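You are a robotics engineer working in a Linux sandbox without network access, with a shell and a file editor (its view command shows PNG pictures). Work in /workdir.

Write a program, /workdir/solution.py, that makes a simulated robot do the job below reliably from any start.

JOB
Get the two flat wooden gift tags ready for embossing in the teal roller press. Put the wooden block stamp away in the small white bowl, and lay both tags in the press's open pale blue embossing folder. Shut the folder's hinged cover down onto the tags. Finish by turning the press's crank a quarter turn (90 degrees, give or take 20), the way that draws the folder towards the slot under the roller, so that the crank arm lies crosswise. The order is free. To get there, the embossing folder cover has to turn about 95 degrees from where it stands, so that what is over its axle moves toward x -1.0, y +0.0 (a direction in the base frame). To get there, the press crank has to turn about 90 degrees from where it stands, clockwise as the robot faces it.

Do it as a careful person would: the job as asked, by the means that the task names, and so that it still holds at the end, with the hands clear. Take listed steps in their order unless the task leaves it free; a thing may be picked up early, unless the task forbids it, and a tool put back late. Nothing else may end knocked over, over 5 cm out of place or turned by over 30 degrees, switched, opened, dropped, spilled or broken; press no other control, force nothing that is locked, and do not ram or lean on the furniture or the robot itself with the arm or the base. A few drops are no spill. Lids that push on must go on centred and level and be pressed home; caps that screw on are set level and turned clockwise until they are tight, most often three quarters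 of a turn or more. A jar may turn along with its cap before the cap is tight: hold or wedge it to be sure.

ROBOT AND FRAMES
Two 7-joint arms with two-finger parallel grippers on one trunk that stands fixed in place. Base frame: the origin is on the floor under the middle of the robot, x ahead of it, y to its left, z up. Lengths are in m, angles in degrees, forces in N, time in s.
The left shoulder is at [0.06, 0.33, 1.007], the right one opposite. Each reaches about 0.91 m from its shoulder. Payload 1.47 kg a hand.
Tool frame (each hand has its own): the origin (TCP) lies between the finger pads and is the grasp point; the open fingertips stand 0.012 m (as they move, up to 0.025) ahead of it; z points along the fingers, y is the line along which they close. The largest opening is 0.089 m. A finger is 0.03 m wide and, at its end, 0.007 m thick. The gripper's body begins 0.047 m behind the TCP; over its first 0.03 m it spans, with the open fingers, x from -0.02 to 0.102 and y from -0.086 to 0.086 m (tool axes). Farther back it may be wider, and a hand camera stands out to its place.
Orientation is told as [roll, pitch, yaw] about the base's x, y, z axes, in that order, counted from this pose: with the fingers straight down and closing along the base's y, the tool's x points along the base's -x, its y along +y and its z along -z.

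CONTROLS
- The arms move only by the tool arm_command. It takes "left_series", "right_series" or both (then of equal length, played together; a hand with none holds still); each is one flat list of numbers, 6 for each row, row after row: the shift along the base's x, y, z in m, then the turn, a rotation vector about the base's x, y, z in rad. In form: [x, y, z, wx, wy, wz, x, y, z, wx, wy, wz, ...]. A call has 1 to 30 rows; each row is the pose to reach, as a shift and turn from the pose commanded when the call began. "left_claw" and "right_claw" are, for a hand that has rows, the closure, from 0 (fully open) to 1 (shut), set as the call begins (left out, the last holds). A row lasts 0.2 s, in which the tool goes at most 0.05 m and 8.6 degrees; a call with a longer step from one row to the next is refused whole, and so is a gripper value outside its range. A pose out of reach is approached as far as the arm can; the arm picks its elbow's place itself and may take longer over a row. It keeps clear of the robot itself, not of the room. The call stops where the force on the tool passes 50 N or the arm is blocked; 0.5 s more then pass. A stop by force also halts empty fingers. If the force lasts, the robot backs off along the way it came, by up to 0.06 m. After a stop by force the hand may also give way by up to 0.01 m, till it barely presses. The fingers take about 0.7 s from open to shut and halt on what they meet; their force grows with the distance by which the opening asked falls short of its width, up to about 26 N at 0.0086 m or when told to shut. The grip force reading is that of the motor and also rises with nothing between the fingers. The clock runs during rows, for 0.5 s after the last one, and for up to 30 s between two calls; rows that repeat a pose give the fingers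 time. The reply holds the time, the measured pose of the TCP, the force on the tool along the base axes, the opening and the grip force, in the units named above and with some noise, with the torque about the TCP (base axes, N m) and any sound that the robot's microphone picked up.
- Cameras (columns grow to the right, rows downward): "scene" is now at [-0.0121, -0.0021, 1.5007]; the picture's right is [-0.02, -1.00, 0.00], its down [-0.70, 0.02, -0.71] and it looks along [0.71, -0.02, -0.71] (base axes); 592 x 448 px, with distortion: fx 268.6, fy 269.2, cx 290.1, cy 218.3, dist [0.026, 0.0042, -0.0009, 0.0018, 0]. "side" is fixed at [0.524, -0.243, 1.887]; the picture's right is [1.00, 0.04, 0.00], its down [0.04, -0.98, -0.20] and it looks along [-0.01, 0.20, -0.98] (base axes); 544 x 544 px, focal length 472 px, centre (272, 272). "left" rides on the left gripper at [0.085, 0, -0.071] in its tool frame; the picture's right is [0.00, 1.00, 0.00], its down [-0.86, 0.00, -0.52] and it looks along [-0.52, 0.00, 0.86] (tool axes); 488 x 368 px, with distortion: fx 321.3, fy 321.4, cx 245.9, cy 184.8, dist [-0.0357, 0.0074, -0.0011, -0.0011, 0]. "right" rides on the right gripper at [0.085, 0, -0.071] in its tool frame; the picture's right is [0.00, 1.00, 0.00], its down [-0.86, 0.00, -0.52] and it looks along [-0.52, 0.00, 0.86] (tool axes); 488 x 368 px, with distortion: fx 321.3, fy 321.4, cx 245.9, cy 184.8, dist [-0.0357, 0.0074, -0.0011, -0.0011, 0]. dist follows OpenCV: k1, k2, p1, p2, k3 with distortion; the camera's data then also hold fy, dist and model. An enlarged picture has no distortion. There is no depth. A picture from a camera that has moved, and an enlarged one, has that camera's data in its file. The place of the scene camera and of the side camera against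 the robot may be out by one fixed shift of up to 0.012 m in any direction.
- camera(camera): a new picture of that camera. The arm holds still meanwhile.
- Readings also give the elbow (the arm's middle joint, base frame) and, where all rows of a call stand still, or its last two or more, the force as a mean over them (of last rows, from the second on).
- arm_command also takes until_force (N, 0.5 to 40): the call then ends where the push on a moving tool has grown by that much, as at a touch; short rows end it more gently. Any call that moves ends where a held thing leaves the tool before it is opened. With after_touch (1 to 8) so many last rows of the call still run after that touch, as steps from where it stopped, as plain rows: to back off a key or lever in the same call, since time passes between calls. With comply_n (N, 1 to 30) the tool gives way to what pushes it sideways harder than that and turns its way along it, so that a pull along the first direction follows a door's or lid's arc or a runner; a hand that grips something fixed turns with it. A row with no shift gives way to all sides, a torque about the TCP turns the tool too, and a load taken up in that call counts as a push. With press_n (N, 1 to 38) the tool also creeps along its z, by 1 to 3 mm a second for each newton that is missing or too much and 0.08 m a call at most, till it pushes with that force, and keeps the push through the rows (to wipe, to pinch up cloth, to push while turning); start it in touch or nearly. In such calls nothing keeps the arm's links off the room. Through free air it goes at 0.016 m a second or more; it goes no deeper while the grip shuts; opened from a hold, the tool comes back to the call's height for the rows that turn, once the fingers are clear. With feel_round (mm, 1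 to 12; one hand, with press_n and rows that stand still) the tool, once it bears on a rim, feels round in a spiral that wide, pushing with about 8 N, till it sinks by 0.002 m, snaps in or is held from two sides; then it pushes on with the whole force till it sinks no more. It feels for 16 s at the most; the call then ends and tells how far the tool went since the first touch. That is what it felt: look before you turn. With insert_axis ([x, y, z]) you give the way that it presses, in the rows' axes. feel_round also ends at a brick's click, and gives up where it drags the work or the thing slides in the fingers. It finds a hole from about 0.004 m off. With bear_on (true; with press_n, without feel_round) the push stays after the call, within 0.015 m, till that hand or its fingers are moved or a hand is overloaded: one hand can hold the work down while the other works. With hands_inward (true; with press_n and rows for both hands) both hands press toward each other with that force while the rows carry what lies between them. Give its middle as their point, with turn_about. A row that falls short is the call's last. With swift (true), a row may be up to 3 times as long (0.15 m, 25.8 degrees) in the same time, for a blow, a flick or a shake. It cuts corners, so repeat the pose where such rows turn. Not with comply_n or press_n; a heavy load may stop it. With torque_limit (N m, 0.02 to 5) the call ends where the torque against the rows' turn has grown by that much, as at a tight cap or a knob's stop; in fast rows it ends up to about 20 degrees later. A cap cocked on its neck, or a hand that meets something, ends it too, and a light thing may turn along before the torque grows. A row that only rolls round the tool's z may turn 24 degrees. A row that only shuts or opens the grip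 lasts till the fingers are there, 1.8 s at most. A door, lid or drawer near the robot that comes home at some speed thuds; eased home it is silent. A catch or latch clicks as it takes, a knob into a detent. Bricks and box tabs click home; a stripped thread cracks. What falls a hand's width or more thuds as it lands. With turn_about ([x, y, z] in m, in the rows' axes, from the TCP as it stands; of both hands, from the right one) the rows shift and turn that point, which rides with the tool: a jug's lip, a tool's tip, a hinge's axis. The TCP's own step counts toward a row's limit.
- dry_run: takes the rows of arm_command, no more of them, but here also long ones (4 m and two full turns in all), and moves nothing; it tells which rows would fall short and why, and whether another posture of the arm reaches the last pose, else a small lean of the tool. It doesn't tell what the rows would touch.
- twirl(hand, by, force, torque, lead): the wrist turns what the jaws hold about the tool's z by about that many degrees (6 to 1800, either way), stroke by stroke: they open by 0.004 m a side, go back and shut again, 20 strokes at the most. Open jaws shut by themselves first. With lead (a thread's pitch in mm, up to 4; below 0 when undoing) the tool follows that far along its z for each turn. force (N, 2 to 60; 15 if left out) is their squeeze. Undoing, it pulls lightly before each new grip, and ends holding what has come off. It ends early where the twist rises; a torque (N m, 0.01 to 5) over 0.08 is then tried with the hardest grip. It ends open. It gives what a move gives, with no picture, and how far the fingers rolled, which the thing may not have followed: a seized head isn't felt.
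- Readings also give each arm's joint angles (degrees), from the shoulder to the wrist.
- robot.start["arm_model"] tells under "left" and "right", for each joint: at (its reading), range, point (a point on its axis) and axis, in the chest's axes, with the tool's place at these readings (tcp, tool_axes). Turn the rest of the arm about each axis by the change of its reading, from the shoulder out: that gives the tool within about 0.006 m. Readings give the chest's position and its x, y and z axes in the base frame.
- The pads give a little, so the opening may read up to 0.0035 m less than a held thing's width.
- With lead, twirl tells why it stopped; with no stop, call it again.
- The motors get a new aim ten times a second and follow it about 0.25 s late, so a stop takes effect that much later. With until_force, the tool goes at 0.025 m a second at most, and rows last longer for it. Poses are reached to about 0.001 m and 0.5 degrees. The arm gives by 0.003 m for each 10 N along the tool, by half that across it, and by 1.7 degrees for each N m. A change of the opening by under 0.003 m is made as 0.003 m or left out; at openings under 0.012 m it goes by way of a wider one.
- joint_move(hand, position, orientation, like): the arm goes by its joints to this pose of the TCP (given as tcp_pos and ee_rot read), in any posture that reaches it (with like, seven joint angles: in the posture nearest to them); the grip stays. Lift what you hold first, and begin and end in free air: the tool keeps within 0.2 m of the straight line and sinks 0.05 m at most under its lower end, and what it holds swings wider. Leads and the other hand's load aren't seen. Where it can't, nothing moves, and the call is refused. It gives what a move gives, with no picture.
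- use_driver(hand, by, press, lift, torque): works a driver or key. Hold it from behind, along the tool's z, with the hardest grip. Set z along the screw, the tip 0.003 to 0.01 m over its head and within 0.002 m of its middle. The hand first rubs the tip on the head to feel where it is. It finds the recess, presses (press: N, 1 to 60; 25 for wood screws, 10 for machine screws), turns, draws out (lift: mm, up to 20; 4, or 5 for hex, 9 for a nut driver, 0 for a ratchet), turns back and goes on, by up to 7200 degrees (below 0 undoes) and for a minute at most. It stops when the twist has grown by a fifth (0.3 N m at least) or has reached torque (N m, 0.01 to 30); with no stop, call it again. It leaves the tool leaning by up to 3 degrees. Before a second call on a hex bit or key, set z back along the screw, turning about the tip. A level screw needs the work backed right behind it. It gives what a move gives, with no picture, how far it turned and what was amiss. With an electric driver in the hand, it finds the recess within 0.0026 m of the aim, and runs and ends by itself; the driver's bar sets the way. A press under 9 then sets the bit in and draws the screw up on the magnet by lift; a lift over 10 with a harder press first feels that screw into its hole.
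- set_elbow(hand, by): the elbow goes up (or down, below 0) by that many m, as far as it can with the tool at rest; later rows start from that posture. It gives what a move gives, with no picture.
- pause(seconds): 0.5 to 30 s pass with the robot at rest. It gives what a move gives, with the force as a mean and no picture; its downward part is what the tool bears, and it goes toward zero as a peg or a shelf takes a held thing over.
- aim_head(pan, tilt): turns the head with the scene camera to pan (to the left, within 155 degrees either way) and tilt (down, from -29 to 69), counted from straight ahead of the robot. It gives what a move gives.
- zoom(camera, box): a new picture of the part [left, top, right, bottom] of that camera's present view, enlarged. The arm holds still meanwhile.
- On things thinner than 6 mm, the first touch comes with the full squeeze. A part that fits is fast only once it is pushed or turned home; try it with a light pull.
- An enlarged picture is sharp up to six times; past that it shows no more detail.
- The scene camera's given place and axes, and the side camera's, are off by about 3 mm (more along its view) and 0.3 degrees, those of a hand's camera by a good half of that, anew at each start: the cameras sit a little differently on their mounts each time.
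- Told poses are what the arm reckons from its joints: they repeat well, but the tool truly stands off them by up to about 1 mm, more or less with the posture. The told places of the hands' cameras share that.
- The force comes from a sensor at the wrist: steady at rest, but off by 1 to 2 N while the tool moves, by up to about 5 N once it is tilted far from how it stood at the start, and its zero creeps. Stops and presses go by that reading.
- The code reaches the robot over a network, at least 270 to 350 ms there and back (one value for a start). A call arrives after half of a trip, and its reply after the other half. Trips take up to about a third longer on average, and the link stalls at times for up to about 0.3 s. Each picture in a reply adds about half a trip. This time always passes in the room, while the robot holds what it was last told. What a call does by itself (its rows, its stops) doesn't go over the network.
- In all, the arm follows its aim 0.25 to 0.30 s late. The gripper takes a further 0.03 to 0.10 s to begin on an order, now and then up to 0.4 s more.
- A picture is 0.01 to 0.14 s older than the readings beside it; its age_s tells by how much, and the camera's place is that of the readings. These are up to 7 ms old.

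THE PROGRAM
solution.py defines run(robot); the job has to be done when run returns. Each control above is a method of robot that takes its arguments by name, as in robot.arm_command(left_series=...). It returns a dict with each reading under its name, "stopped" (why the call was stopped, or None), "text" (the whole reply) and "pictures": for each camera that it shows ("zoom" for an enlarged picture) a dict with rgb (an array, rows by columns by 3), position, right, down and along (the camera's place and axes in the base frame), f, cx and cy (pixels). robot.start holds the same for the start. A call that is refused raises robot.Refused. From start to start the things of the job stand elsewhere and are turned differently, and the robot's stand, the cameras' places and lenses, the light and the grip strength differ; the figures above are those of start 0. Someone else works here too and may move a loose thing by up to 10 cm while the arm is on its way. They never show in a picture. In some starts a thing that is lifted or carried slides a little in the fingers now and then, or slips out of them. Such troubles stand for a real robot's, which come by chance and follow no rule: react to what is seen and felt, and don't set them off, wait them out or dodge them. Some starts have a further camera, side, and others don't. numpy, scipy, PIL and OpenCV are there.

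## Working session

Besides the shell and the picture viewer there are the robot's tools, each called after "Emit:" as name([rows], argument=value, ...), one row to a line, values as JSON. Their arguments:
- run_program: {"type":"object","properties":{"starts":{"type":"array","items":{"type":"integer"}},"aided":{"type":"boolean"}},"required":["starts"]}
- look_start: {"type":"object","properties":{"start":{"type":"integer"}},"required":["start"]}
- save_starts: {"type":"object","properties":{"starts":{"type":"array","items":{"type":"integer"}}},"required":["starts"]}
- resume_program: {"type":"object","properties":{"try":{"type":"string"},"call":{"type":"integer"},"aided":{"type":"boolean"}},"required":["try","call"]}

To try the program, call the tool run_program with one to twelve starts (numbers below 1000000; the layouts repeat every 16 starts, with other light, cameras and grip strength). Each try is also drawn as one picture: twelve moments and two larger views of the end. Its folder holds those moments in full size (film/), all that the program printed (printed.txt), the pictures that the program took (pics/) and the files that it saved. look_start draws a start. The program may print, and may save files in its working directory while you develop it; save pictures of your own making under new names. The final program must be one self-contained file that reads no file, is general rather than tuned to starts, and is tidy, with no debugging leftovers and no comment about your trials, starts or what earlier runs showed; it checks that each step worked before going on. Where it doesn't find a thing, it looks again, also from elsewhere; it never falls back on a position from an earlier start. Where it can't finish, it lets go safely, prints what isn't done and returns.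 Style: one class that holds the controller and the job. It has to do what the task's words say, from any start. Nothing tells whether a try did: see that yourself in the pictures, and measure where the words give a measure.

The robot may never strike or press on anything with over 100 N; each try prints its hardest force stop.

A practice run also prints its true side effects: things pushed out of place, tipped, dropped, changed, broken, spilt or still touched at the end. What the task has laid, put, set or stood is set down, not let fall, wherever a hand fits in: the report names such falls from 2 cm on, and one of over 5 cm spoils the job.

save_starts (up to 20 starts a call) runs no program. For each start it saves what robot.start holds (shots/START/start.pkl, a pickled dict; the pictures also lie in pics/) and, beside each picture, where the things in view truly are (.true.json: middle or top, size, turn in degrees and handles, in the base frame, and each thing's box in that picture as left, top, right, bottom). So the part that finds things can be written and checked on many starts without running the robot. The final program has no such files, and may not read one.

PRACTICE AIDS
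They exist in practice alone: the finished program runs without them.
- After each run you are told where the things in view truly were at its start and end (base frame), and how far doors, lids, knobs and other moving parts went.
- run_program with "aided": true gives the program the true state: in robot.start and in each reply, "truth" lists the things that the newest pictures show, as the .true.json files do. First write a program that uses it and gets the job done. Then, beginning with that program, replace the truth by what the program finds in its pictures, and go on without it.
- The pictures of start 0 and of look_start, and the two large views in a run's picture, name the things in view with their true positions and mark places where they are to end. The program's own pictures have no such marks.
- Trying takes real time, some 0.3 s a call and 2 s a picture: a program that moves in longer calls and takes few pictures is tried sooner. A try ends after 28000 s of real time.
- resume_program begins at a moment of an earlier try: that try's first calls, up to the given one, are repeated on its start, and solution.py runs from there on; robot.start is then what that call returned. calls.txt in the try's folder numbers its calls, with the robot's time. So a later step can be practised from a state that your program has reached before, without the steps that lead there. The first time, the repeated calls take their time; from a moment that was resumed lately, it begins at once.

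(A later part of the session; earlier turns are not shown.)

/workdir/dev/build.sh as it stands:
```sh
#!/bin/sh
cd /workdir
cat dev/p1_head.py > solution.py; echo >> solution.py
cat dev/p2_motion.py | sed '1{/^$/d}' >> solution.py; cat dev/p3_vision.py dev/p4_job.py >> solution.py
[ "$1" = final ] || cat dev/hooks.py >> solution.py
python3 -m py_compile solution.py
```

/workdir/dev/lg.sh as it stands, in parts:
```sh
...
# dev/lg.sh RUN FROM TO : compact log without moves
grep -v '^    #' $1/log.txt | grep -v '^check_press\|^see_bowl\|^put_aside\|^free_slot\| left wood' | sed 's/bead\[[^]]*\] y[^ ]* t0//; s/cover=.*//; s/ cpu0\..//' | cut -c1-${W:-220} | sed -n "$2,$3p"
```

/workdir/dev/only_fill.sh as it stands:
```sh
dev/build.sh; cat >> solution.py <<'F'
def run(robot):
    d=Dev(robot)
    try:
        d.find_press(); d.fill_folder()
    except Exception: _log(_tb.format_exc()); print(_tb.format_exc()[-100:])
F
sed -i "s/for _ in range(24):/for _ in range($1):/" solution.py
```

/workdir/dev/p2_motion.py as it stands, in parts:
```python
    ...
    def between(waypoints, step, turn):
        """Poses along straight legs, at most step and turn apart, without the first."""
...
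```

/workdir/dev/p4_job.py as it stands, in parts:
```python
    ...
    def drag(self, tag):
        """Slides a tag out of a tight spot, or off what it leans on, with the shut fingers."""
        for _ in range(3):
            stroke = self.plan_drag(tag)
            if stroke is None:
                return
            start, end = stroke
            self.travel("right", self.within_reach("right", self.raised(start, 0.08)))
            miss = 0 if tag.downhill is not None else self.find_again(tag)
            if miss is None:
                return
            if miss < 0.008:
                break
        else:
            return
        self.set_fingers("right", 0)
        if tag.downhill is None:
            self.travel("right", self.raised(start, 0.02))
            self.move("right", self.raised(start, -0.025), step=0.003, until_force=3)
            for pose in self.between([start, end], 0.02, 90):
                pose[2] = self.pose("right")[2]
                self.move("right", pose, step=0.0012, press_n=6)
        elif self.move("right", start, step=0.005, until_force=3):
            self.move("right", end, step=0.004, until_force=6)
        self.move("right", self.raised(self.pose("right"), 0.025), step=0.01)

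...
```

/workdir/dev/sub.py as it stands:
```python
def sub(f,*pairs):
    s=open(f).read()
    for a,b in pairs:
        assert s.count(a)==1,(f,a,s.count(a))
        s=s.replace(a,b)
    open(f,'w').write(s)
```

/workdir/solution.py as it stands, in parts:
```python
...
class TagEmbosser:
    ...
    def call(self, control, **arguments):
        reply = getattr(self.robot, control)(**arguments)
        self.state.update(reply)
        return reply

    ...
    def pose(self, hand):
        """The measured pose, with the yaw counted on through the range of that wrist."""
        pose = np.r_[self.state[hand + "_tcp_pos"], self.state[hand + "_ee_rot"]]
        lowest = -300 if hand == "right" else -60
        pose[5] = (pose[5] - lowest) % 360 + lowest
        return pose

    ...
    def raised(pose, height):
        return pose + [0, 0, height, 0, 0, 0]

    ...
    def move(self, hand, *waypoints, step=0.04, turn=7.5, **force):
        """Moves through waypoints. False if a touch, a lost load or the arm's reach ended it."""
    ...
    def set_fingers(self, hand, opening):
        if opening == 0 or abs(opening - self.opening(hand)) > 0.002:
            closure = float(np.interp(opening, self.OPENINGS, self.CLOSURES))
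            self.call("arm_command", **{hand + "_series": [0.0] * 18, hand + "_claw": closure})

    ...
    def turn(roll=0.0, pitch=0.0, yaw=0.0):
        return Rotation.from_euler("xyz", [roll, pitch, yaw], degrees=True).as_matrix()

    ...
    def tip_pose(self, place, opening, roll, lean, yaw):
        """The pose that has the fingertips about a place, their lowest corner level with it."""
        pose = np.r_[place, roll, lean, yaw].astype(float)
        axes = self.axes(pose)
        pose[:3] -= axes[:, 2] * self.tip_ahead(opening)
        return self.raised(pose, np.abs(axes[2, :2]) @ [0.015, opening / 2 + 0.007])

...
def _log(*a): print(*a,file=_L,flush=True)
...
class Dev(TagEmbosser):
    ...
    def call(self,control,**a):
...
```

```bash
cd /workdir; sed 's/bead\[[^]]*\] y[^ ]* t0//; s/wood\[[^]]*\] y[^ ]* t0//;s/cover=.*//' runs/026_start110/log.txt | cut -c1-200 | sed -n '44,140p'
```

```text
  #31 pic 13 right   plyw[0.592, -0.034, 0.761] y0.0 t0 plyw[0.603, 0.103, 0.807] y-180.0 t0 
see_bowl [0.5305, -0.2641, 0.7945] 0.82
    #32 244.3 r n7 [0.6494, -0.159, 1.0032] [-0.2, 0.0, -31.6] F [0.3, -0.4, 0.3] op 0.0888 J [24, 29, -12, 71, 5, 79, -135] 
  #33 pic 14 right   plyw[0.592, -0.034, 0.761] y0.0 t0 plyw[0.603, 0.103, 0.807] y-180.0 t0 
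see_bowl [0.5308, -0.2625, 0.7945] 0.91
    #34 249.3 r n12 [0.5773, -0.5175, 1.0082] [0.0, 15.0, -63.7] F [0.4, -0.4, 0.3] op 0.0888 J [-6, 27, -24, 75, 19, 92, -147] 
  #35 pic 15 right   plyw[0.592, -0.034, 0.761] y0.0 t0 plyw[0.603, 0.103, 0.807] y-180.0 t0 
    #36 255.4 r n16 [0.4861, -0.0054, 1.0074] [0.1, 15.0, -6.6] F [0.5, -0.6, 0.0] op 0.0888 J [32, 21, 0, 80, 9, 89, -141] 
  #37 pic 16 right   plyw[0.592, -0.034, 0.761] y0.0 t0 plyw[0.603, 0.103, 0.807] y-180.0 t0 
see_bowl [0.5274, -0.2393, 0.7945] 0.75
survey [] -> None bowl=[0.5308, -0.2625, 0.7945] things=[<tag [0.6026 0.1028 0.809 ] y180 q1.00 h0.003>, <stamp [ 0.5325 -0.2658  0.7825] y90 q1.00 h0.019>, <tag [ 0.5902 -0.0343  0.763 ] y0 q1.00 h0.
free_slot [] -> [-0.008, -0.164, 0.046] cpu0.0
approach [<tag [ 0.5902 -0.0343  0.763 ] y0 q1.00 h0.003>] -> None cpu0.1
plan_drag [<tag [ 0.5902 -0.0343  0.763 ] y0 q1.00 h0.003>] -> [[0.5902, -0.0343, 0.7895, 0.0, 0.0, -75.8705], [0.5902, -0.0893, 0.7895, 0.0, 0.0, -75.8705]] cpu0.4
    #38 261.2 r n14 [0.5909, -0.0349, 0.8689] [-0.1, 0.2, -75.8] F [0.6, -0.2, 0.2] op 0.0888 J [39, 32, -13, 89, 8, 58, -80] 
  #39 pic 17 right   plyw[0.592, -0.034, 0.761] y0.0 t0 plyw[0.603, 0.103, 0.807] y-180.0 t0 
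find_again [<tag [ 0.5915 -0.0321  0.763 ] y0 q1.00 h0.003>] -> 0.0027 cpu0.3
    #40 264.0 r n3 [0.5908, -0.0348, 0.869] [0.0, 0.2, -75.7] F [0.7, -0.3, 0.1] op 0.0 J [39, 32, -13, 89, 8, 58, -80] 
    #41 265.7 r n4 [0.5897, -0.0347, 0.8101] [0.0, -0.2, -76.2] F [0.7, -0.2, 0.2] op 0.0 J [39, 37, -12, 92, 9, 51, -80] 
    #42 268.4 r n16 [0.5903, -0.0343, 0.7876] [0.0, -0.2, -76.2] F [0.5, 0.0, 0.7] op 0.0 J [38, 39, -11, 92, 9, 48, -80] STOP
    #43 272.5 r n16 [0.5916, -0.0499, 0.7872] [0.3, 0.3, -75.4] F [0.2, 1.9, 5.4] op 0.0 J [37, 37, -11, 95, 9, 47, -82] 
    #44 276.9 r n18 [0.5905, -0.0706, 0.7872] [0.2, 0.3, -75.7] F [1.5, 2.3, 5.8] op 0.0 J [35, 36, -11, 98, 9, 46, -84] 
    #45 281.0 r n16 [0.5899, -0.0896, 0.7873] [0.1, 0.0, -75.9] F [0.3, 1.7, 5.4] op 0.0 J [34, 34, -11, 100, 9, 45, -85] 
    #46 282.6 r n3 [0.5883, -0.0929, 0.8079] [-0.2, -0.3, -76.1] F [0.3, 0.0, 0.3] op 0.0 J [34, 32, -11, 100, 8, 48, -85] 
drag [<tag [ 0.5915 -0.0321  0.763 ] y0 q1.00 h0.003>] -> None cpu0.8
pick_up [<tag [ 0.5915 -0.0321  0.763 ] y0 q1.00 h0.003>] -> False held=None cpu0.9
put_aside [] -> None cpu0.0
  #47 pic 18 left   plyw[0.591, -0.054, 0.761] y0.0 t0 plyw[0.603, 0.103, 0.807] y-180.0 t0 
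check_press [] -> None cpu0.0
    #48 286.5 r n13 [0.5551, 0.0738, 0.9806] [0.0, -8.4, -8.9] F [0.3, -0.3, 0.4] op 0.0 J [40, 29, 1, 76, -7, 69, -127] 
    #49 288.8 r n3 [0.5551, 0.0736, 0.9806] [0.0, -8.3, -9.0] F [0.3, -0.3, 0.2] op 0.0888 J [40, 29, 1, 76, -7, 69, -127] 
  #50 pic 19 right   plyw[0.591, -0.054, 0.761] y0.0 t0 plyw[0.603, 0.103, 0.807] y-180.0 t0 
    #51 292.9 r n8 [0.5654, -0.1502, 1.0073] [-0.1, 15.0, -24.0] F [0.4, -0.6, 0.1] op 0.0888 J [18, 22, -4, 80, 10, 89, -142] 
  #52 pic 20 right   plyw[0.591, -0.054, 0.761] y0.0 t0 plyw[0.603, 0.103, 0.807] y-180.0 t0 
see_bowl [0.5322, -0.2627, 0.7945] 0.83
survey [] -> None bowl=[0.5322, -0.2627, 0.7945] things=[<tag [0.6026 0.1031 0.809 ] y180 q0.99 h0.003>, <tag [ 0.5898 -0.0543  0.763 ] y360 q1.00 h0.003>, <stamp [ 0.5333 -0.2645  0.7825] y89 q1.00 h
free_slot [] -> [-0.008, -0.164, 0.046] cpu0.0
approach [<tag [ 0.5898 -0.0543  0.763 ] y360 q1.00 h0.003>] -> None cpu0.1
plan_drag [<tag [ 0.5898 -0.0543  0.763 ] y360 q1.00 h0.003>] -> [[0.5898, -0.0543, 0.7895, 0.0, 0.0, -2.525], [0.5898, -0.0873, 0.7895, 0.0, 0.0, -2.525]] cpu0.3
    #53 297.2 r n7 [0.59, -0.0538, 0.8697] [0.0, 0.2, -2.6] F [0.6, -0.6, 0.3] op 0.0888 J [28, 29, -1, 92, 1, 57, -150] 
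  #54 pic 21 right   plyw[0.591, -0.054, 0.761] y0.0 t0 plyw[0.603, 0.103, 0.807] y-180.0 t0 
find_again [<tag [ 0.5898 -0.0546  0.763 ] y360 q1.00 h0.003>] -> 0.0003 cpu0.0
    #55 299.7 r n3 [0.5899, -0.0539, 0.8696] [0.0, 0.1, -2.7] F [0.6, -0.5, 0.0] op 0.0 J [28, 29, -1, 92, 1, 57, -150] 
    #56 301.4 r n4 [0.5898, -0.0543, 0.8092] [-0.1, -0.1, -2.2] F [0.6, -0.3, 0.2] op 0.0 J [28, 34, 0, 95, 0, 49, -150] 
    #57 304.1 r n15 [0.59, -0.054, 0.7875] [-0.1, -0.1, -2.2] F [0.3, -0.3, 0.9] op 0.0 J [28, 36, 0, 96, 0, 47, -150] STOP
    #58 307.7 r n14 [0.5903, -0.0687, 0.7873] [0.2, -0.2, -2.6] F [0.5, 1.8, 5.5] op 0.0 J [26, 35, 0, 98, 0, 45, -151] 
    #59 311.8 r n16 [0.5898, -0.0868, 0.7872] [0.5, 0.0, -2.5] F [0.4, 1.8, 5.8] op 0.0 J [24, 34, 0, 100, 0, 45, -153] 
    #60 313.4 r n3 [0.5892, -0.0902, 0.8085] [0.2, 0.2, -2.6] F [0.4, -0.5, 0.2] op 0.0 J [24, 32, 0, 100, 0, 48, -153] 
drag [<tag [ 0.5898 -0.0546  0.763 ] y360 q1.00 h0.003>] -> None cpu0.4
pick_up [<tag [ 0.5898 -0.0546  0.763 ] y360 q1.00 h0.003>] -> False held=None cpu0.5
put_aside [] -> None cpu0.0
  #61 pic 22 left   plyw[0.59, -0.067, 0.761] y-1.0 t0 plyw[0.603, 0.103, 0.807] y-180.0 t0 
check_press [] -> None cpu0.0
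    #62 316.3 r n8 [0.555, 0.0736, 0.9799] [-0.2, -7.6, -8.9] F [0.5, -0.6, 0.3] op 0.0 J [40, 29, 1, 75, -7, 70, -127] 
    #63 318.4 r n3 [0.555, 0.0737, 0.98] [-0.2, -7.6, -8.9] F [0.5, -0.6, 0.1] op 0.0888 J [40, 30, 1, 75, -7, 70, -127] 
  #64 pic 23 right   plyw[0.59, -0.067, 0.761] y-1.0 t0 plyw[0.603, 0.103, 0.807] y-180.0 t0 
    #65 323.3 r n8 [0.5652, -0.1492, 1.0076] [-0.2, 14.7, -24.1] F [0.3, -0.5, 0.1] op 0.0888 J [19, 22, -4, 80, 10, 89, -142] 
  #66 pic 24 right   plyw[0.59, -0.067, 0.761] y-1.0 t0 plyw[0.603, 0.103, 0.807] y-180.0 t0 
see_bowl [0.531, -0.2636, 0.7945] 0.82
survey [] -> None bowl=[0.531, -0.2636, 0.7945] things=[<tag [0.6028 0.1031 0.809 ] y180 q1.00 h0.003>, <tag [ 0.589  -0.0666  0.763 ] y-1 q1.00 h0.003>, <stamp [ 0.5334 -0.2647  0.7825] y89 q1.00 h0.
free_slot [] -> [-0.008, -0.164, 0.046] cpu0.0
approach [<tag [ 0.589  -0.0666  0.763 ] y-1 q1.00 h0.003>] -> None cpu0.1
plan_drag [<tag [ 0.589  -0.0666  0.763 ] y-1 q1.00 h0.003>] -> [[0.589, -0.0666, 0.7895, 0.0, 0.0, -3.5505], [0.5725, -0.0952, 0.7895, 0.0, 0.0, -3.5505]] cpu0.4
    #67 327.5 r n7 [0.5887, -0.0667, 0.8686] [0.2, 0.2, -3.5] F [0.5, -0.4, 0.6] op 0.0888 J [28, 28, -2, 94, 1, 56, -151] 
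  #68 pic 25 right   plyw[0.59, -0.067, 0.761] y-1.0 t0 plyw[0.603, 0.103, 0.807] y-180.0 t0 
find_again [<tag [ 0.5888 -0.067   0.763 ] y-1 q1.00 h0.003>] -> 0.0005 cpu0.0
    #69 330.0 r n3 [0.5886, -0.0667, 0.8689] [0.2, 0.1, -3.5] F [0.6, -0.4, 0.3] op 0.0 J [28, 28, -2, 94, 1, 56, -151] 
    #70 331.7 r n4 [0.5896, -0.0667, 0.8093] [0.2, 0.2, -3.6] F [0.7, -0.5, 0.0] op 0.0 J [27, 33, -1, 97, 1, 49, -150] 
    #71 334.3 r n15 [0.5895, -0.0662, 0.7874] [-0.3, 0.1, -3.6] F [0.5, -0.7, 0.9] op 0.0 J [27, 36, -1, 97, 0, 46, -150] STOP
    #72 338.2 r n15 [0.5821, -0.0796, 0.7873] [0.5, -0.6, -3.5] F [1.4, 1.7, 6.1] op 0.0 J [26, 33, 0, 102, 1, 43, -151] 
    #73 342.2 r n16 [0.5726, -0.0945, 0.7873] [-0.1, -0.1, -3.8] F [1.5, 2.0, 6.3] op 0.0 J [25, 31, -1, 105, 0, 43, -151] 
    #74 343.7 r n3 [0.571, -0.0972, 0.8076] [-0.4, 0.3, -3.9] F [0.2, -0.5, -0.3] op 0.0 J [25, 29, 0, 105, 0, 46, -151] 
drag [<tag [ 0.5888 -0.067   0.763 ] y-1 q1.00 h0.003>] -> None cpu0.4
pick_up [<tag [ 0.5888 -0.067   0.763 ] y-1 q1.00 h0.003>] -> False held=None cpu0.6
put_aside [] -> None cpu0.0
Traceback (most recent call last):
  File "solution.py", line 1209, in run
    d.find_press(); d.fill_folder()
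                    ~~~~~~~~~~~~~^^
  File "solution.py", line 1190, in f
    t=_tm.process_time(); r=getattr(TagEmbosser,name)(self,*a,**k)
                            ~~~~~~~~~~~~~~~~~~~~~~~~~^^^^^^^^^^^^^
  File "solution.py", line 1051, in fill_folder
    raise RuntimeError("the stamp and the tags could not all be found and placed")
RuntimeError: the stamp and the tags could not all be found and placed
```

```bash
cd /workdir; sed 's/bead\[[^]]*\] y[^ ]* t0//; s/wood\[[^]]*\] y[^ ]* t0//;s/cover=.*//' runs/026_start110/log.txt | cut -c1-200 | sed -n '16,44p'; grep -l '^drag' runs/*/log.txt
```

```text
    #14 201.4 r n8 [0.5642, -0.15, 1.0077] [-0.1, 15.2, -24.3] F [0.3, -0.4, 0.3] op 0.0888 J [29, 22, -17, 80, 15, 90, -145] 
  #15 pic 8 right   plyw[0.58, -0.025, 0.779] y0.0 t40 plyw[0.603, 0.103, 0.807] y-180.0 t0 
see_bowl [0.5317, -0.2628, 0.7945] 0.84
survey [] -> None bowl=[0.5317, -0.2628, 0.7945] things=[<tag [0.6026 0.1029 0.809 ] y180 q1.00 h0.003>, <tag [ 0.5872 -0.0242  0.7819] y360 q0.99 h0.003 LEAN[-0. -1.  0.]>, <stamp [ 0.5333 -0.2649  0
free_slot [] -> [-0.008, -0.164, 0.046] cpu0.0
approach [<tag [ 0.5872 -0.0242  0.7819] y360 q0.99 h0.003 LEAN[-0. -1.  0.]>] -> None cpu0.0
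plan_drag [<tag [ 0.5872 -0.0242  0.7819] y360 q0.99 h0.003 LEAN[-0. -1.  0.]>] -> [[0.4971, -0.0298, 0.7925, 0.0, 0.0, -89.904], [0.5872, -0.0302, 0.7925, 0.0, 0.0, -89.904]] cpu0.2
    #16 206.7 r n13 [0.4978, -0.0292, 0.8722] [0.0, -0.4, -90.1] F [0.4, -0.4, 0.2] op 0.0888 J [54, 18, -21, 110, 8, 52, -61] 
    #17 208.8 r n3 [0.4978, -0.0294, 0.8722] [0.0, -0.3, -90.1] F [0.5, -0.4, 0.2] op 0.0 J [54, 18, -21, 110, 8, 52, -61] 
    #18 212.8 r n16 [0.4972, -0.0307, 0.792] [-0.1, 0.1, -89.6] F [0.3, -0.2, 0.5] op 0.0 J [51, 26, -17, 114, 12, 41, -64] 
    #19 218.2 r n22 [0.5832, -0.0304, 0.793] [-0.1, 0.1, -90.1] F [0.4, 0.0, 0.3] op 0.0 J [44, 38, -17, 93, 14, 49, -69] 
    #20 219.3 r n1 [0.5874, -0.0293, 0.7917] [-0.1, 0.1, -90.1] F [0.2, -0.5, 0.5] op 0.0 J [44, 39, -17, 92, 14, 50, -69] 
    #21 220.8 r n3 [0.5875, -0.0298, 0.8177] [-0.1, 0.1, -90.1] F [0.3, -0.1, 0.3] op 0.0 J [44, 37, -18, 92, 13, 53, -68] 
drag [<tag [ 0.5872 -0.0242  0.7819] y360 q0.99 h0.003 LEAN[-0. -1.  0.]>] -> None cpu0.2
pick_up [<tag [ 0.5872 -0.0242  0.7819] y360 q0.99 h0.003 LEAN[-0. -1.  0.]>] -> False held=None cpu0.2
put_aside [] -> None cpu0.0
  #22 pic 9 left   plyw[0.592, -0.034, 0.761] y0.0 t0 plyw[0.603, 0.103, 0.807] y-180.0 t0 
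check_press [] -> None cpu0.0
    #23 224.9 r n14 [0.5548, 0.074, 0.9799] [0.0, -8.4, -8.3] F [0.3, -0.1, 0.5] op 0.0 J [45, 29, -5, 76, -3, 68, -129] 
    #24 226.9 r n3 [0.5549, 0.074, 0.9798] [0.0, -8.4, -8.3] F [0.5, -0.2, 0.5] op 0.0888 J [45, 29, -5, 76, -3, 68, -129] 
  #25 pic 10 right   plyw[0.592, -0.034, 0.761] y0.0 t0 plyw[0.603, 0.103, 0.807] y-180.0 t0 
    #26 231.2 r n8 [0.5652, -0.1505, 1.0076] [0.3, 15.2, -24.1] F [0.4, -0.3, 0.4] op 0.0888 J [24, 22, -11, 80, 13, 90, -144] 
  #27 pic 11 right   plyw[0.592, -0.034, 0.761] y0.0 t0 plyw[0.603, 0.103, 0.807] y-180.0 t0 
see_bowl [0.5316, -0.2629, 0.7945] 0.81
    #28 235.9 r n7 [0.5818, -0.3441, 1.0073] [-0.1, 15.1, -45.4] F [0.5, -0.1, 0.2] op 0.0888 J [9, 19, -18, 84, 15, 89, -145] 
  #29 pic 12 right   plyw[0.592, -0.034, 0.761] y0.0 t0 plyw[0.603, 0.103, 0.807] y-180.0 t0 
see_bowl [0.5339, -0.2655, 0.7945] 0.81
    #30 239.5 r n6 [0.4837, -0.2322, 1.0073] [-0.1, 14.9, -30.9] F [0.5, -0.6, 0.2] op 0.0888 J [19, 1, -11, 107, 9, 83, -143] 
  #31 pic 13 right   plyw[0.592, -0.034, 0.761] y0.0 t0 plyw[0.603, 0.103, 0.807] y-180.0 t0 
runs/009_start12/log.txt
runs/010_start12/log.txt
runs/011_start12/log.txt
runs/012_start8/log.txt
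runs/013_start12/log.txt
runs/013_start2/log.txt
runs/014_start12/log.txt
runs/014_start4/log.txt
runs/018_start104/log.txt
runs/019_start104/log.txt
runs/020_start104/log.txt
runs/021_start110/log.txt
runs/021_start112/log.txt
runs/021_start115/log.txt
runs/022_start110/log.txt
runs/023_start110/log.txt
runs/024_start112/log.txt
runs/026_start110/log.txt
```

```bash
cd /workdir; for f in $(grep -l '^drag' runs/*/log.txt | grep -v '026\|023'); do echo "== $f"; grep -B9 -A4 '^drag' $f | grep -v '^pick_up\|^put_aside\|^check_press\|^find_again' | sed 's/bead\[[^]]*\] y[^ ]* t0//; s/wood\[[^]]*\] y[^ ]* t0//;s/cover=.*//; s/J \[.*\]//' | cut -c1-130 | grep -v 'op 0.08' | head -36; done 2>&1 | tail -150
```

```text
  #45 pic 22 right   plyw[0.652, -0.066, 0.807] y1.0 t0 plyw[0.676, 0.026, 0.807] y0.0 t0 
== runs/020_start104/log.txt
  #26 pic 11 right   plyw[0.652, -0.066, 0.807] y1.0 t0 plyw[0.676, 0.026, 0.807] y0.0 t0 
    #27 245.8 r n3 [0.6764, 0.0286, 0.92] [0.1, 24.8, -119.9] F [-0.4, -0.3, 0.1] op 0.0  
    #28 247.5 r n4 [0.6766, 0.0274, 0.8592] [0.1, 24.8, -119.9] F [-0.6, 0.0, 0.2] op 0.0  
    #29 250.4 r n15 [0.6764, 0.0272, 0.8373] [-0.1, 25.3, -120.0] F [-0.5, 0.1, 1.1] op 0.0  STOP
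    #30 254.1 r n14 [0.6635, 0.0307, 0.837] [0.3, 25.4, -120.0] F [1.7, -0.7, 6.5] op 0.0  
    #31 258.4 r n17 [0.6433, 0.0283, 0.8369] [0.4, 25.4, -120.1] F [1.9, -0.1, 7.8] op 0.0  
    #32 260.0 r n3 [0.6408, 0.0281, 0.8549] [-0.2, 24.5, -120.3] F [-0.5, -0.3, 0.2] op 0.0  
drag [<tag [0.6744 0.0254 0.8091] y0 q1.00 h0.003>] -> None cpu0.2
  #33 pic 12 left   plyw[0.652, -0.066, 0.807] y1.0 t0 plyw[0.641, 0.026, 0.807] y0.0 t0 
== runs/021_start110/log.txt
  #89 pic 26 right
  #91 pic 27 right
see_bowl [0.5325, -0.2637, 0.793] 0.84
survey [] -> None bowl=[0.5325, -0.2637, 0.793] things=[<tag [0.6029 0.103  0.8075] y180 q1.00 h0.003>, <tag [ 0.5876 -0.0244  0.7
free_slot [] -> [-0.008, -0.164, 0.046] cpu0.0
approach [<tag [ 0.5876 -0.0244  0.781 ] y361 q1.00 h0.003 LEAN[-0. -1.  0.]>] -> None cpu0.0
plan_drag [<tag [ 0.5876 -0.0244  0.781 ] y361 q1.00 h0.003 LEAN[-0. -1.  0.]>] -> None cpu0.2
drag [<tag [ 0.5876 -0.0244  0.781 ] y361 q1.00 h0.003 LEAN[-0. -1.  0.]>] -> None cpu0.2
  #92 pic 28 left
--
    #99 185.6 r n3 [0.5876, -0.0261, 0.8933] [-0.1, -5.2, -90.1] F [0.4, -0.4, 0.2] op 0.0  
    #100 187.2 r n4 [0.589, -0.0262, 0.8327] [-0.1, -5.2, -90.1] F [0.4, -0.7, 0.4] op 0.0  
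    #101 189.6 r n15 [0.589, -0.0263, 0.8164] [-0.1, -5.1, -89.8] F [0.5, -1.1, 0.3] op 0.0  STOP
    #102 193.6 r n16 [0.5884, -0.0463, 0.7993] [0.1, -4.9, -89.9] F [0.7, -0.4, 0.9] op 0.0  
    #103 197.5 r n15 [0.5875, -0.0627, 0.7856] [0.2, -4.5, -90.3] F [0.0, 1.9, 4.4] op 0.0  
    #104 201.7 r n17 [0.5877, -0.0825, 0.7854] [0.0, -5.2, -90.0] F [-0.6, 1.9, 7.0] op 0.0  
    #105 205.8 r n16 [0.5871, -0.1015, 0.7856] [0.1, -4.8, -89.9] F [0.5, 2.6, 5.6] op 0.0  
    #106 207.2 r n3 [0.5869, -0.1037, 0.8076] [-0.1, -5.2, -90.0] F [0.3, -0.5, 0.2] op 0.0  
drag [<tag [ 0.5913 -0.0235  0.7807] y359 q0.99 h0.003 LEAN[ 0. -1.  0.]>] -> None cpu0.3
  #107 pic 32 left
--
    #115 225.8 r n3 [0.588, -0.0259, 0.8925] [0.1, -5.1, -89.8] F [0.5, -0.2, 0.4] op 0.0  
    #116 227.5 r n4 [0.5874, -0.0256, 0.8327] [0.0, -5.2, -89.8] F [0.5, 0.1, 0.2] op 0.0  
    #117 229.8 r n15 [0.5881, -0.026, 0.8168] [0.0, -5.2, -90.3] F [0.4, -0.8, 1.4] op 0.0  STOP
    #118 233.9 r n16 [0.5868, -0.0463, 0.7996] [0.0, -4.6, -89.8] F [0.6, -0.2, 1.2] op 0.0  
    #119 237.8 r n15 [0.587, -0.0628, 0.7856] [0.1, -4.8, -89.7] F [-0.4, 1.7, 3.7] op 0.0  
    #120 242.0 r n17 [0.5879, -0.0812, 0.7857] [-0.1, -4.8, -90.0] F [0.0, 2.4, 5.4] op 0.0  
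    #121 246.3 r n17 [0.5867, -0.1015, 0.7855] [0.2, -4.9, -90.5] F [0.6, 3.1, 5.9] op 0.0  
    #122 247.7 r n3 [0.5857, -0.103, 0.8076] [0.1, -5.3, -90.5] F [0.8, -0.1, 0.1] op 0.0  
drag [<tag [ 0.5905 -0.0239  0.7803] y359 q1.00 h0.003 LEAN[ 0. -1.  0.]>] -> None cpu0.4
  #123 pic 36 left
--
    #131 266.1 r n3 [0.5879, -0.0253, 0.8932] [-0.2, -4.9, -90.1] F [0.6, -0.4, 0.2] op 0.0  
    #132 267.8 r n4 [0.5872, -0.0257, 0.8326] [-0.1, -5.3, -89.6] F [0.5, -0.7, 0.3] op 0.0  
    #133 270.2 r n15 [0.5882, -0.0262, 0.817] [0.1, -5.1, -89.9] F [0.7, -0.2, 0.8] op 0.0  STOP
    #134 274.2 r n16 [0.5868, -0.046, 0.8001] [0.0, -5.1, -89.9] F [0.8, -0.1, 0.7] op 0.0  
== runs/021_start112/log.txt
    #114 201.8 r n3 [0.5953, -0.0371, 0.9183] [0.1, -5.1, -78.0] F [0.1, 0.3, 0.7] op 0.0  
    #115 203.4 r n4 [0.5952, -0.0374, 0.858] [-0.2, -4.8, -78.0] F [-0.2, 0.5, 0.8] op 0.0  
    #116 206.3 r n15 [0.5955, -0.0363, 0.8355] [-0.1, -4.8, -78.5] F [-0.1, 0.1, 0.9] op 0.0  STOP
    #117 209.9 r n14 [0.5953, -0.0514, 0.8387] [0.5, -4.8, -78.3] F [-1.4, 1.5, 7.8] op 0.0  
    #118 213.5 r n14 [0.5955, -0.0679, 0.8391] [-0.1, -5.3, -77.8] F [-0.4, 0.2, 6.6] op 0.0  
    #119 216.7 r n12 [0.5947, -0.0839, 0.8354] [-0.2, -5.0, -78.6] F [0.3, -0.7, 3.6] op 0.0  
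    #120 219.9 r n12 [0.5939, -0.0981, 0.8049] [-0.3, -4.8, -77.9] F [-0.1, 0.1, 0.6] op 0.0  
    #121 223.1 r n12 [0.5954, -0.1123, 0.7884] [0.3, -4.8, -77.9] F [-1.0, 2.8, 6.6] op 0.0  
    #122 224.6 r n3 [0.5948, -0.1138, 0.81] [0.1, -5.1, -77.9] F [-0.2, -0.3, 0.4] op 0.0  
drag [<tag [ 0.5949 -0.0594  0.7886] y558 q1.00 h0.003 LEAN[-0. -1.  0.]>] -> None cpu0.4
  #123 pic 38 left
--
  #132 pic 42 right
    #133 245.9 r n3 [0.6012, -0.1094, 0.869] [-0.1, 0.2, -8.2] F [-0.3, 0.5, 0.7] op 0.0  
    #134 247.6 r n4 [0.601, -0.1091, 0.8073] [0.0, 0.0, -7.7] F [0.1, 0.2, 0.8] op 0.0  
    #135 250.3 r n15 [0.6011, -0.1087, 0.7877] [0.0, 0.0, -7.7] F [-0.3, 0.4, 1.3] op 0.0  STOP
    #136 253.9 r n14 [0.5945, -0.1216, 0.7875] [0.2, -0.3, -7.7] F [0.8, 2.2, 6.3] op 0.0  
    #137 257.9 r n16 [0.5847, -0.1378, 0.7875] [0.2, -0.2, -7.6] F [0.5, 2.4, 6.1] op 0.0  
    #138 259.5 r n3 [0.583, -0.1392, 0.8091] [-0.1, 0.2, -7.7] F [-0.1, 0.5, 0.4] op 0.0  
drag [<tag [ 0.6009 -0.1102  0.7614] y180 q1.00 h0.003>] -> None cpu0.3
  #139 pic 43 left
== runs/021_start115/log.txt
  #115 pic 33 right
    #116 218.5 r n3 [0.6604, 0.1094, 0.9174] [0.1, 15.0, -128.7] F [0.3, 0.0, 0.0] op 0.0  
    #117 220.1 r n4 [0.6616, 0.1091, 0.8573] [-0.3, 14.9, -129.3] F [0.4, 0.0, -0.1] op 0.0  
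    #118 223.0 r n16 [0.6614, 0.1091, 0.8368] [-0.3, 14.9, -129.3] F [0.0, 0.0, 0.4] op 0.0  STOP
    #119 226.6 r n14 [0.6631, 0.1252, 0.8365] [0.2, 15.3, -129.0] F [0.9, -1.5, 5.7] op 0.0  
    #120 230.4 r n15 [0.6611, 0.1429, 0.8368] [0.2, 15.3, -129.0] F [0.7, -1.6, 5.6] op 0.0  
    #121 231.8 r n3 [0.6596, 0.143, 0.8564] [0.0, 15.1, -129.0] F [0.4, -0.2, -0.1] op 0.0  
drag [<tag [0.6523 0.1024 0.8078] y182 q1.00 h0.003>] -> None cpu0.1
  #122 pic 34 left
--
  #132 pic 37 right
    #133 257.0 r n3 [0.5867, -0.0355, 0.8675] [-0.1, 0.0, -60.8] F [0.6, -0.3, 0.1] op 0.0  
    #134 258.6 r n4 [0.5866, -0.0355, 0.8086] [-0.1, 0.0, -60.8] F [0.8, 0.0, 0.0] op 0.0  
    #135 261.3 r n16 [0.5864, -0.0356, 0.7876] [-0.1, 0.0, -60.8] F [0.9, 0.0, 0.5] op 0.0  STOP
    #136 264.9 r n14 [0.58, -0.0475, 0.7873] [0.5, 0.1, -60.8] F [1.5, 1.9, 5.9] op 0.0  
    #137 269.1 r n17 [0.5696, -0.064, 0.7875] [0.4, 0.0, -60.6] F [1.9, 1.9, 6.2] op 0.0  
    #138 270.6 r n3 [0.5675, -0.0671, 0.8076] [-0.5, -0.1, -60.6] F [0.6, -0.1, -0.5] op 0.0  
drag [<tag [ 0.586  -0.0359  0.7618] y346 q1.00 h0.003>] -> None cpu0.1
  #139 pic 38 left
== runs/022_start110/log.txt
    #18 208.6 r n3 [0.5882, -0.0267, 0.894] [-0.3, -5.0, -89.9] F [0.5, -0.4, 0.4] op 0.0  
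    #19 210.2 r n4 [0.5886, -0.0261, 0.8336] [0.2, -5.0, -90.4] F [0.5, -0.3, 0.5] op 0.0  
    #20 212.6 r n15 [0.5893, -0.0266, 0.8164] [0.2, -5.0, -90.4] F [0.4, -1.0, 0.7] op 0.0  STOP
    #21 216.4 r n15 [0.5916, -0.0295, 0.8132] [0.6, -4.8, -90.6] F [-1.0, -5.3, 11.6] op 0.0  
    #22 220.1 r n14 [0.5853, -0.0439, 0.8018] [-0.3, -5.0, -89.7] F [0.3, -0.6, 1.5] op 0.0  
    #23 224.4 r n17 [0.588, -0.062, 0.7855] [-0.1, -5.0, -89.9] F [-1.6, 1.5, 6.9] op 0.0  
    #24 228.8 r n18 [0.5893, -0.0841, 0.7856] [0.0, -5.0, -90.0] F [0.9, 2.6, 4.8] op 0.0  
    #25 232.7 r n15 [0.5882, -0.1012, 0.7856] [-0.1, -5.0, -89.9] F [-0.1, 2.8, 6.0] op 0.0  
    #26 234.1 r n3 [0.5879, -0.1039, 0.8076] [-0.2, -5.4, -90.1] F [0.1, -0.6, 0.4] op 0.0  
drag [<tag [ 0.5914 -0.023   0.7819] y-0 q0.99 h0.003 LEAN[ 0. -1.  0.]>] -> None cpu0.9
  #27 pic 10 left   plyw[0.581, -0.025, 0.779] y0.0 t40 plyw[0.603, 0.103, 0.807] y-180.0 t0 
--
    #35 253.5 r n3 [0.5875, -0.027, 0.8931] [0.1, -5.1, -89.7] F [0.4, -0.4, 0.5] op 0.0  
    #36 255.1 r n4 [0.5879, -0.0274, 0.8325] [0.0, -5.2, -89.7] F [0.2, -0.2, 0.3] op 0.0  
    #37 257.6 r n15 [0.5872, -0.0273, 0.8158] [0.0, -4.7, -90.2] F [0.8, -0.3, 0.8] op 0.0  STOP
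    #38 261.5 r n15 [0.5907, -0.0304, 0.8125] [0.4, -4.5, -90.4] F [-1.1, -5.0, 12.0] op 0.0  
    #39 265.2 r n14 [0.5845, -0.0446, 0.8014] [-0.4, -5.4, -90.0] F [1.5, -0.7, 2.2] op 0.0  
    #40 269.5 r n17 [0.5871, -0.0636, 0.7855] [0.2, -4.5, -89.2] F [-0.8, 1.8, 4.2] op 0.0  
    #41 273.7 r n17 [0.5874, -0.0829, 0.7855] [-0.2, -4.9, -90.1] F [0.1, 2.9, 5.2] op 0.0  
    #42 278.0 r n17 [0.5874, -0.1031, 0.7855] [0.0, -5.0, -90.1] F [1.1, 3.1, 5.7] op 0.0  
    #43 279.4 r n3 [0.5869, -0.1058, 0.8076] [-0.1, -5.4, -90.2] F [0.6, -0.2, 0.3] op 0.0  
drag [<tag [ 0.5918 -0.0232  0.7816] y360 q1.00 h0.003 LEAN[ 0. -1.  0.]>] -> None cpu1.0
  #44 pic 14 left   plyw[0.581, -0.026, 0.779] y0.0 t39 plyw[0.603, 0.103, 0.807] y-180.0 t0 
--
    #52 298.8 r n3 [0.5881, -0.0249, 0.8933] [-0.1, -4.8, -89.9] F [0.4, -0.3, 0.3] op 0.0  
    #53 300.5 r n4 [0.5877, -0.0268, 0.8332] [0.0, -5.2, -89.9] F [0.8, -0.5, 0.3] op 0.0  
    #54 302.8 r n15 [0.5878, -0.0264, 0.8167] [0.0, -5.2, -89.9] F [0.9, -0.9, 0.6] op 0.0  STOP
    #55 306.6 r n15 [0.5911, -0.0286, 0.8142] [0.5, -4.9, -90.1] F [-0.6, -4.7, 11.8] op 0.0  
    #56 310.3 r n14 [0.5854, -0.0431, 0.8032] [-0.5, -4.9, -90.1] F [0.6, -0.9, 1.6] op 0.0  
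    #57 314.5 r n17 [0.5875, -0.064, 0.7858] [0.1, -5.3, -90.1] F [0.2, 0.6, 2.3] op 0.0  
    #58 318.7 r n16 [0.5883, -0.0816, 0.7855] [-0.1, -4.4, -89.9] F [-0.6, 2.3, 5.2] op 0.0  
    #59 322.9 r n17 [0.5876, -0.0998, 0.7854] [0.2, -5.1, -89.6] F [-0.5, 2.9, 6.2] op 0.0  
    #60 324.4 r n3 [0.587, -0.1023, 0.8072] [0.1, -5.5, -89.7] F [0.5, -0.4, 0.3] op 0.0  
drag [<tag [ 0.5919 -0.024   0.7812] y360 q1.00 h0.003 LEAN[ 0. -1.  0.]>] -> None cpu0.9
  #61 pic 18 left   plyw[0.582, -0.027, 0.779] y0.0 t39 plyw[0.603, 0.103, 0.807] y-180.0 t0 
--
== runs/024_start112/log.txt
free_slot [] -> [-0.008, -0.164, 0.046] cpu0.0
approach [<tag [ 0.5891 -0.0601  0.787 ] y181 q1.00 h0.003 LEAN[-0. -1.  0.]>] -> None cpu0.0
plan_drag [<tag [ 0.5891 -0.0601  0.787 ] y181 q1.00 h0.003 LEAN[-0. -1.  0.]>] -> [[0.4976, -0.0833, 0.7953, 0.0, 30.0, -92.976],
    #19 222.4 r n3 [0.4975, -0.0823, 0.8751] [0.2, 30.0, -92.6] F [-0.9, 0.3, 0.5] op 0.0  
    #20 226.4 r n16 [0.4974, -0.0833, 0.7949] [0.1, 30.0, -93.1] F [-1.1, 0.6, 0.6] op 0.0  
    #21 231.7 r n22 [0.5844, -0.0842, 0.7961] [0.1, 29.9, -93.1] F [-0.9, 0.8, 0.7] op 0.0  
    #22 232.7 r n1 [0.5882, -0.0843, 0.7945] [-0.5, 29.9, -92.9] F [-0.3, 0.8, 0.5] op 0.0  
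    #23 234.2 r n3 [0.5884, -0.0843, 0.82] [-0.3, 30.0, -92.9] F [-1.0, 0.5, 0.8] op 0.0  
drag [<tag [ 0.5891 -0.0601  0.787 ] y181 q1.00 h0.003 LEAN[-0. -1.  0.]>] -> None cpu0.4
  #24 pic 10 left   plyw[0.602, 0.057, 0.807] y-180.0 t0 plyw[0.641, -0.084, 0.761] y180.0 t0 
--
  #33 pic 14 right   plyw[0.602, 0.057, 0.807] y-180.0 t0 plyw[0.641, -0.084, 0.761] y180.0 t0 
    #34 257.0 r n3 [0.639, -0.1014, 0.868] [0.0, 0.1, -6.8] F [-0.4, 0.5, 0.9] op 0.0  
    #35 258.7 r n4 [0.6388, -0.1007, 0.8079] [-0.2, 0.0, -6.8] F [-0.1, 0.6, 0.8] op 0.0  
    #36 261.3 r n15 [0.6403, -0.1014, 0.7878] [-0.2, -0.1, -6.8] F [-0.5, 0.5, 1.4] op 0.0  STOP
    #37 265.3 r n16 [0.6402, -0.117, 0.7875] [0.4, -0.4, -7.2] F [-0.6, 3.0, 6.2] op 0.0  
    #38 269.8 r n18 [0.6398, -0.1386, 0.7874] [0.1, 0.3, -6.8] F [-0.7, 3.0, 6.3] op 0.0  
    #39 273.6 r n15 [0.6386, -0.1564, 0.7877] [-0.1, 0.0, -6.7] F [-0.4, 2.4, 5.4] op 0.0  
    #40 275.8 r n3 [0.6379, -0.158, 0.8091] [-0.4, 0.2, -6.7] F [-0.1, 0.7, 0.7] op 0.0  
drag [<tag [ 0.6394 -0.084   0.7616] y180 q1.00 h0.003>] -> None cpu0.6
Traceback (most recent call last):
  File "solution.py", line 1206, in run
```

```bash
cd /workdir; tail -2 runs/026_start110/calls.txt; dev/build.sh; cat >> solution.py <<'F'
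def run(robot):
    d=Dev(robot)
    try:
        d.press=np.array([0.61,0.2,0.76,0.0])
        def tag():
            T=d.call('camera',camera='right')['truth']
            t=[t for t in T if t['name'][:4]=='plyw' and t['centre'][2]<0.78][0]
            return np.array(t['centre']),t['yaw']
        k=0
        for name,step,F,lean,op,mode in [('slow6',.0012,6,0,0,'p'),('fast6',.005,6,0,0,'p'),('vfast6',.012,6,0,0,'p'),('slow2',.0012,2,0,0,'p'),('slow15',.0012,15,0,0,'p'),('fast15',.005,15,0,0,'p'),
                                       ('lean25',.003,6,25,0,'p'),('lean25',.003,6,25,0,'p'),('open',.003,6,0,.03,'p'),('open',.003,6,0,.03,'p'),('roll',.003,6,0,.03,'r'),('roll',.003,6,0,.03,'r')]:
            d.move('right',np.r_[d.pose('right')[:2],0.87,0,0,-5]); p,y=tag()
            way=np.array([0,-1. if p[1]>-0.1 else 1.,0])
            d.set_fingers('right',op)
            roll=20 if mode=='r' else 0
            corner=d.turn(yaw=-5)[:,0]*0.014*np.sign(lean)
            s=d.tip_pose(p+[0,0,.0015]-corner,op,roll,lean,-5)
            d.move('right',d.raised(s,.06)); d.move('right',d.raised(s,.02)); d.move('right',d.raised(s,-.025),step=.003,until_force=3)
            a=d.pose('right'); e=a.copy(); e[:3]+=way*.03
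            d.move('right',e,step=step,press_n=F); b=d.pose('right'); f=d.state['right_ft_force']
            d.move('right',d.raised(b,.03),step=.01); d.move('right',d.raised(b,.07)); q,y2=tag()
            _log('RES',name,(b-a)[:3].round(4),(q-p).round(4),y2-y,f)
    except Exception: _log(_tb.format_exc()); print(_tb.format_exc()[-100:])
F
```

```text
169 342.2 s arm_command
170 343.7 s arm_command
```

Emit:
resume_program(try="026_start110", call=170, aided=true)

```text
start 110: the program ran to its end; ended at 526 s after 119 calls; force stops 0; side effects: none; picture: runs/027_start110/film.png
truly, at the start (base frame, m): wood block stamp middle [0.598, 0.085, 0.819], turned -90.0 degrees; bead dish middle [0.534, -0.266, 0.776], turned 127.0 degrees; plywood gift tag middle [0.613, -0.073, 0.761], turned -55.0 degrees; embossing folder top [0.608, 0.085, 0.806], turned -90.0 degrees; plywood gift tag middle [0.498, -0.132, 0.761], turned 71.0 degrees; embossing folder cover middle [0.68, 0.085, 0.876], turned to 95.0 degrees (shut 0.0, open 99.0); press crank middle [0.484, 0.2, 0.863], turned to 0.0 degrees (shut 0.0, open 360.0); press roller middle [0.61, 0.2, 0.831], turned to 0.0 degrees (shut 0.0, open 360.0); press bed middle [0.61, 0.085, 0.8], slid to 0.0 (shut 0.0, open 0.23)
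truly, at the end (base frame, m): wood block stamp middle [0.535, -0.266, 0.777], turned -90.0 degrees; bead dish middle [0.534, -0.266, 0.776], turned 127.0 degrees; plywood gift tag middle [0.588, -0.09, 0.761], turned -2.0 degrees; embossing folder top [0.608, 0.085, 0.806], turned -90.0 degrees; plywood gift tag middle [0.603, 0.103, 0.807], turned -180.0 degrees; embossing folder cover middle [0.68, 0.085, 0.876], turned to 95.1 degrees (shut 0.0, open 99.0); press crank middle [0.484, 0.2, 0.863], turned to 0.0 degrees (shut 0.0, open 360.0); press bed middle [0.61, 0.085, 0.8], slid to 0.0 (shut 0.0, open 0.23); cream card middle [0.79, -0.045, 0.76], its own corners [[0.718, -0.1, 0.76], [0.866, -0.095, 0.76], [0.862, 0.01, 0.76], [0.714, 0.005, 0.76]], 100% lying open; press roller middle [0.61, 0.2, 0.831], turned to 0.0 degrees (shut 0.0, open 360.0); embossing press middle [0.61, 0.2, 0.819], turned -90.0 degrees; crinkled foil piece middle [0.833, -0.336, 0.762], its own corners [[0.773, -0.281, 0.76], [0.8, -0.393, 0.764], [0.894, -0.389, 0.764], [0.866, -0.265, 0.761]], 100% lying open; white backing paper middle [0.845, -0.342, 0.763], its own corners [[0.784, -0.28, 0.761], [0.83, -0.372, 0.778], [0.905, -0.407, 0.767], [0.872, -0.26, 0.761]], 95% lying open; grid paper sheet middle [0.85, -0.348, 0.76], its own corners [[0.71, -0.132, 0.76], [0.71, -0.564, 0.76], [0.99, -0.564, 0.76], [0.99, -0.132, 0.76]], 100% lying open; silicone mat middle [0.817, -0.384, 0.761], its own corners [[0.724, -0.334, 0.761], [0.767, -0.477, 0.761], [0.91, -0.433, 0.761], [0.866, -0.29, 0.761]], 100% lying open; eraser middle [0.935, -0.03, 0.766], turned -75.0 degrees
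truly, parts that move: embossing folder cover turns from 0 (shut) to 99 (open) degrees: 95 at the start, 95 to 95.1 on the way, 95.1 at the end; press crank turns from 0 (shut) to 360 (open) degrees: 0 at the start, 0 to 0 on the way, 0 at the end; press roller turns from 0 (shut) to 360 (open) degrees: 0 at the start, 0 to 0 on the way, 0 at the end; press bed slides from 0 (shut) to 230 (open) mm: 0 at the start, 0 to 0 on the way, 0 at the end; punch plunger slides from 0 (shut) to 16 (open) mm: -0 at the start, -0 to -0 on the way, -0 at the end; punch lever turns from -9 (shut) to 2 (open) degrees: -9 at the start, -9 to -9 on the way, -9 at the end
```

```bash
cd /workdir; grep -A8 '^RES\|Trace' runs/027*/log.txt | grep -v '^ *#\|^--'
```

```text
RES slow6 [-0.0007 -0.0305 -0.0001] [-0.001 -0.009  0.   ] 0.0 [0.8, 1.8, 5.4]
RES fast6 [ 0.0005 -0.028  -0.0004] [ 0.    -0.016  0.   ] -1.0 [0.1, 2.3, 6.4]
RES vfast6 [ 0.0005 -0.0279 -0.0006] [ 0.001 -0.018  0.   ] 0.0 [0.3, 1.6, 6.6]
RES slow2 [ 0.0005  0.0302 -0.0002] [0.001 0.016 0.   ] 0.0 [0.6, -1.4, 2.7]
RES slow15 [ 0.0045  0.0234 -0.0003] [-0.002  0.004  0.   ] 0.0 [0.1, -6.3, 15.9]
RES fast15 [ 0.003  -0.0232 -0.0007] [ 0.    -0.009  0.   ] 0.0 [0.1, 5.0, 14.2]
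RES lean25 [ 0.0005  0.0292 -0.0002] [-0.001  0.01   0.   ] 0.0 [0.9, -2.2, 4.4]
RES lean25 [-0.0009 -0.027  -0.0004] [ 0.    -0.011  0.   ] 0.0 [0.5, 2.7, 7.3]
RES open [ 0.0007  0.0294 -0.0004] [0.    0.013 0.   ] 0.0 [0.6, -2.5, 5.0]
RES open [ 0.0006 -0.0267 -0.0005] [ 0.    -0.011  0.   ] 0.0 [0.4, 2.3, 6.0]
RES roll [ 0.0007  0.0294 -0.0001] [0.003 0.025 0.   ] -1.0 [0.0, -1.5, 3.0]
RES roll [ 0.0002 -0.0257 -0.0116] [ 0.001 -0.011  0.   ] 0.0 [-0.1, 0.1, 3.5]
```

```bash
cd /workdir; python3 - <<'E'
import sys; sys.path.insert(0,'dev')
from sub import sub
sub('dev/p4_job.py',
('''            for pose in self.between([start, end], 0.02, 90):
                pose[2] = self.pose("right")[2]
                self.move("right", pose, step=0.0012, press_n=6)
''','''            end[2] = self.pose("right")[2]
            self.move("right", end, step=0.006, press_n=4)
'''))
E
sh dev/only_fill.sh 6
```

```text
(no output)
```

Emit:
resume_program(try="021_start110", call=96)

```text
start 110: the program ran to its end; ended at 369 s after 96 calls; force stops 0; side effects: none; picture: runs/028_start110/film.png
truly, at the start (base frame, m): wood block stamp middle [0.598, 0.085, 0.819], turned -90.0 degrees; bead dish middle [0.534, -0.266, 0.776], turned 127.0 degrees; plywood gift tag middle [0.613, -0.073, 0.761], turned -55.0 degrees; embossing folder top [0.608, 0.085, 0.806], turned -90.0 degrees; plywood gift tag middle [0.498, -0.132, 0.761], turned 71.0 degrees; embossing folder cover middle [0.68, 0.085, 0.876], turned to 95.0 degrees (shut 0.0, open 99.0); press crank middle [0.484, 0.2, 0.863], turned to 0.0 degrees (shut 0.0, open 360.0); press roller middle [0.61, 0.2, 0.831], turned to 0.0 degrees (shut 0.0, open 360.0); press bed middle [0.61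, 0.085, 0.8], slid to 0.0 (shut 0.0, open 0.23)
truly, at the end (base frame, m): wood block stamp middle [0.535, -0.266, 0.777], turned -90.0 degrees; bead dish middle [0.534, -0.266, 0.776], turned 127.0 degrees; plywood gift tag middle [0.603, 0.033, 0.807], turned 0.0 degrees; embossing folder top [0.608, 0.085, 0.806], turned -90.0 degrees; plywood gift tag middle [0.603, 0.103, 0.807], turned -180.0 degrees; embossing folder cover middle [0.68, 0.085, 0.876], turned to 95.2 degrees (shut 0.0, open 99.0); press crank middle [0.484, 0.2, 0.863], turned to 0.0 degrees (shut 0.0, open 360.0); press bed middle [0.61, 0.085, 0.8], slid to 0.0 (shut 0.0, open 0.23); press roller middle [0.61, 0.2, 0.831], turned to 0.0 degrees (shut 0.0, open 360.0); cream card middle [0.79, -0.045, 0.76], its own corners [[0.718, -0.1, 0.76], [0.866, -0.095, 0.76], [0.862, 0.01, 0.76], [0.714, 0.005, 0.76]], 100% lying open; embossing press middle [0.61, 0.2, 0.819], turned -90.0 degrees; crinkled foil piece middle [0.833, -0.336, 0.762], its own corners [[0.773, -0.281, 0.76], [0.8, -0.393, 0.764], [0.894, -0.389, 0.764], [0.866, -0.265, 0.761]], 100% lying open; white backing paper middle [0.845, -0.342, 0.763], its own corners [[0.784, -0.28, 0.761], [0.83, -0.372, 0.778], [0.905, -0.407, 0.767], [0.872, -0.26, 0.761]], 95% lying open; silicone mat middle [0.817, -0.384, 0.761], its own corners [[0.724, -0.334, 0.761], [0.767, -0.477, 0.761], [0.91, -0.433, 0.761], [0.866, -0.29, 0.761]], 100% lying open; grid paper sheet middle [0.85, -0.348, 0.76], its own corners [[0.71, -0.132, 0.76], [0.71, -0.564, 0.76], [0.99, -0.564, 0.76], [0.99, -0.132, 0.76]], 100% lying open
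truly, parts that move: embossing folder cover turns from 0 (shut) to 99 (open) degrees: 95 at the start, 95 to 95.2 on the way, 95.2 at the end; press crank turns from 0 (shut) to 360 (open) degrees: 0 at the start, 0 to 0 on the way, 0 at the end; press roller turns from 0 (shut) to 360 (open) degrees: 0 at the start, 0 to 0 on the way, 0 at the end; press bed slides from 0 (shut) to 230 (open) mm: 0 at the start, 0 to 0 on the way, 0 at the end; punch plunger slides from 0 (shut) to 16 (open) mm: -0 at the start, -0 to -0 on the way, -0 at the end; punch lever turns from -9 (shut) to 2 (open) degrees: -9 at the start, -9 to -9 on the way, -9 at the end
```

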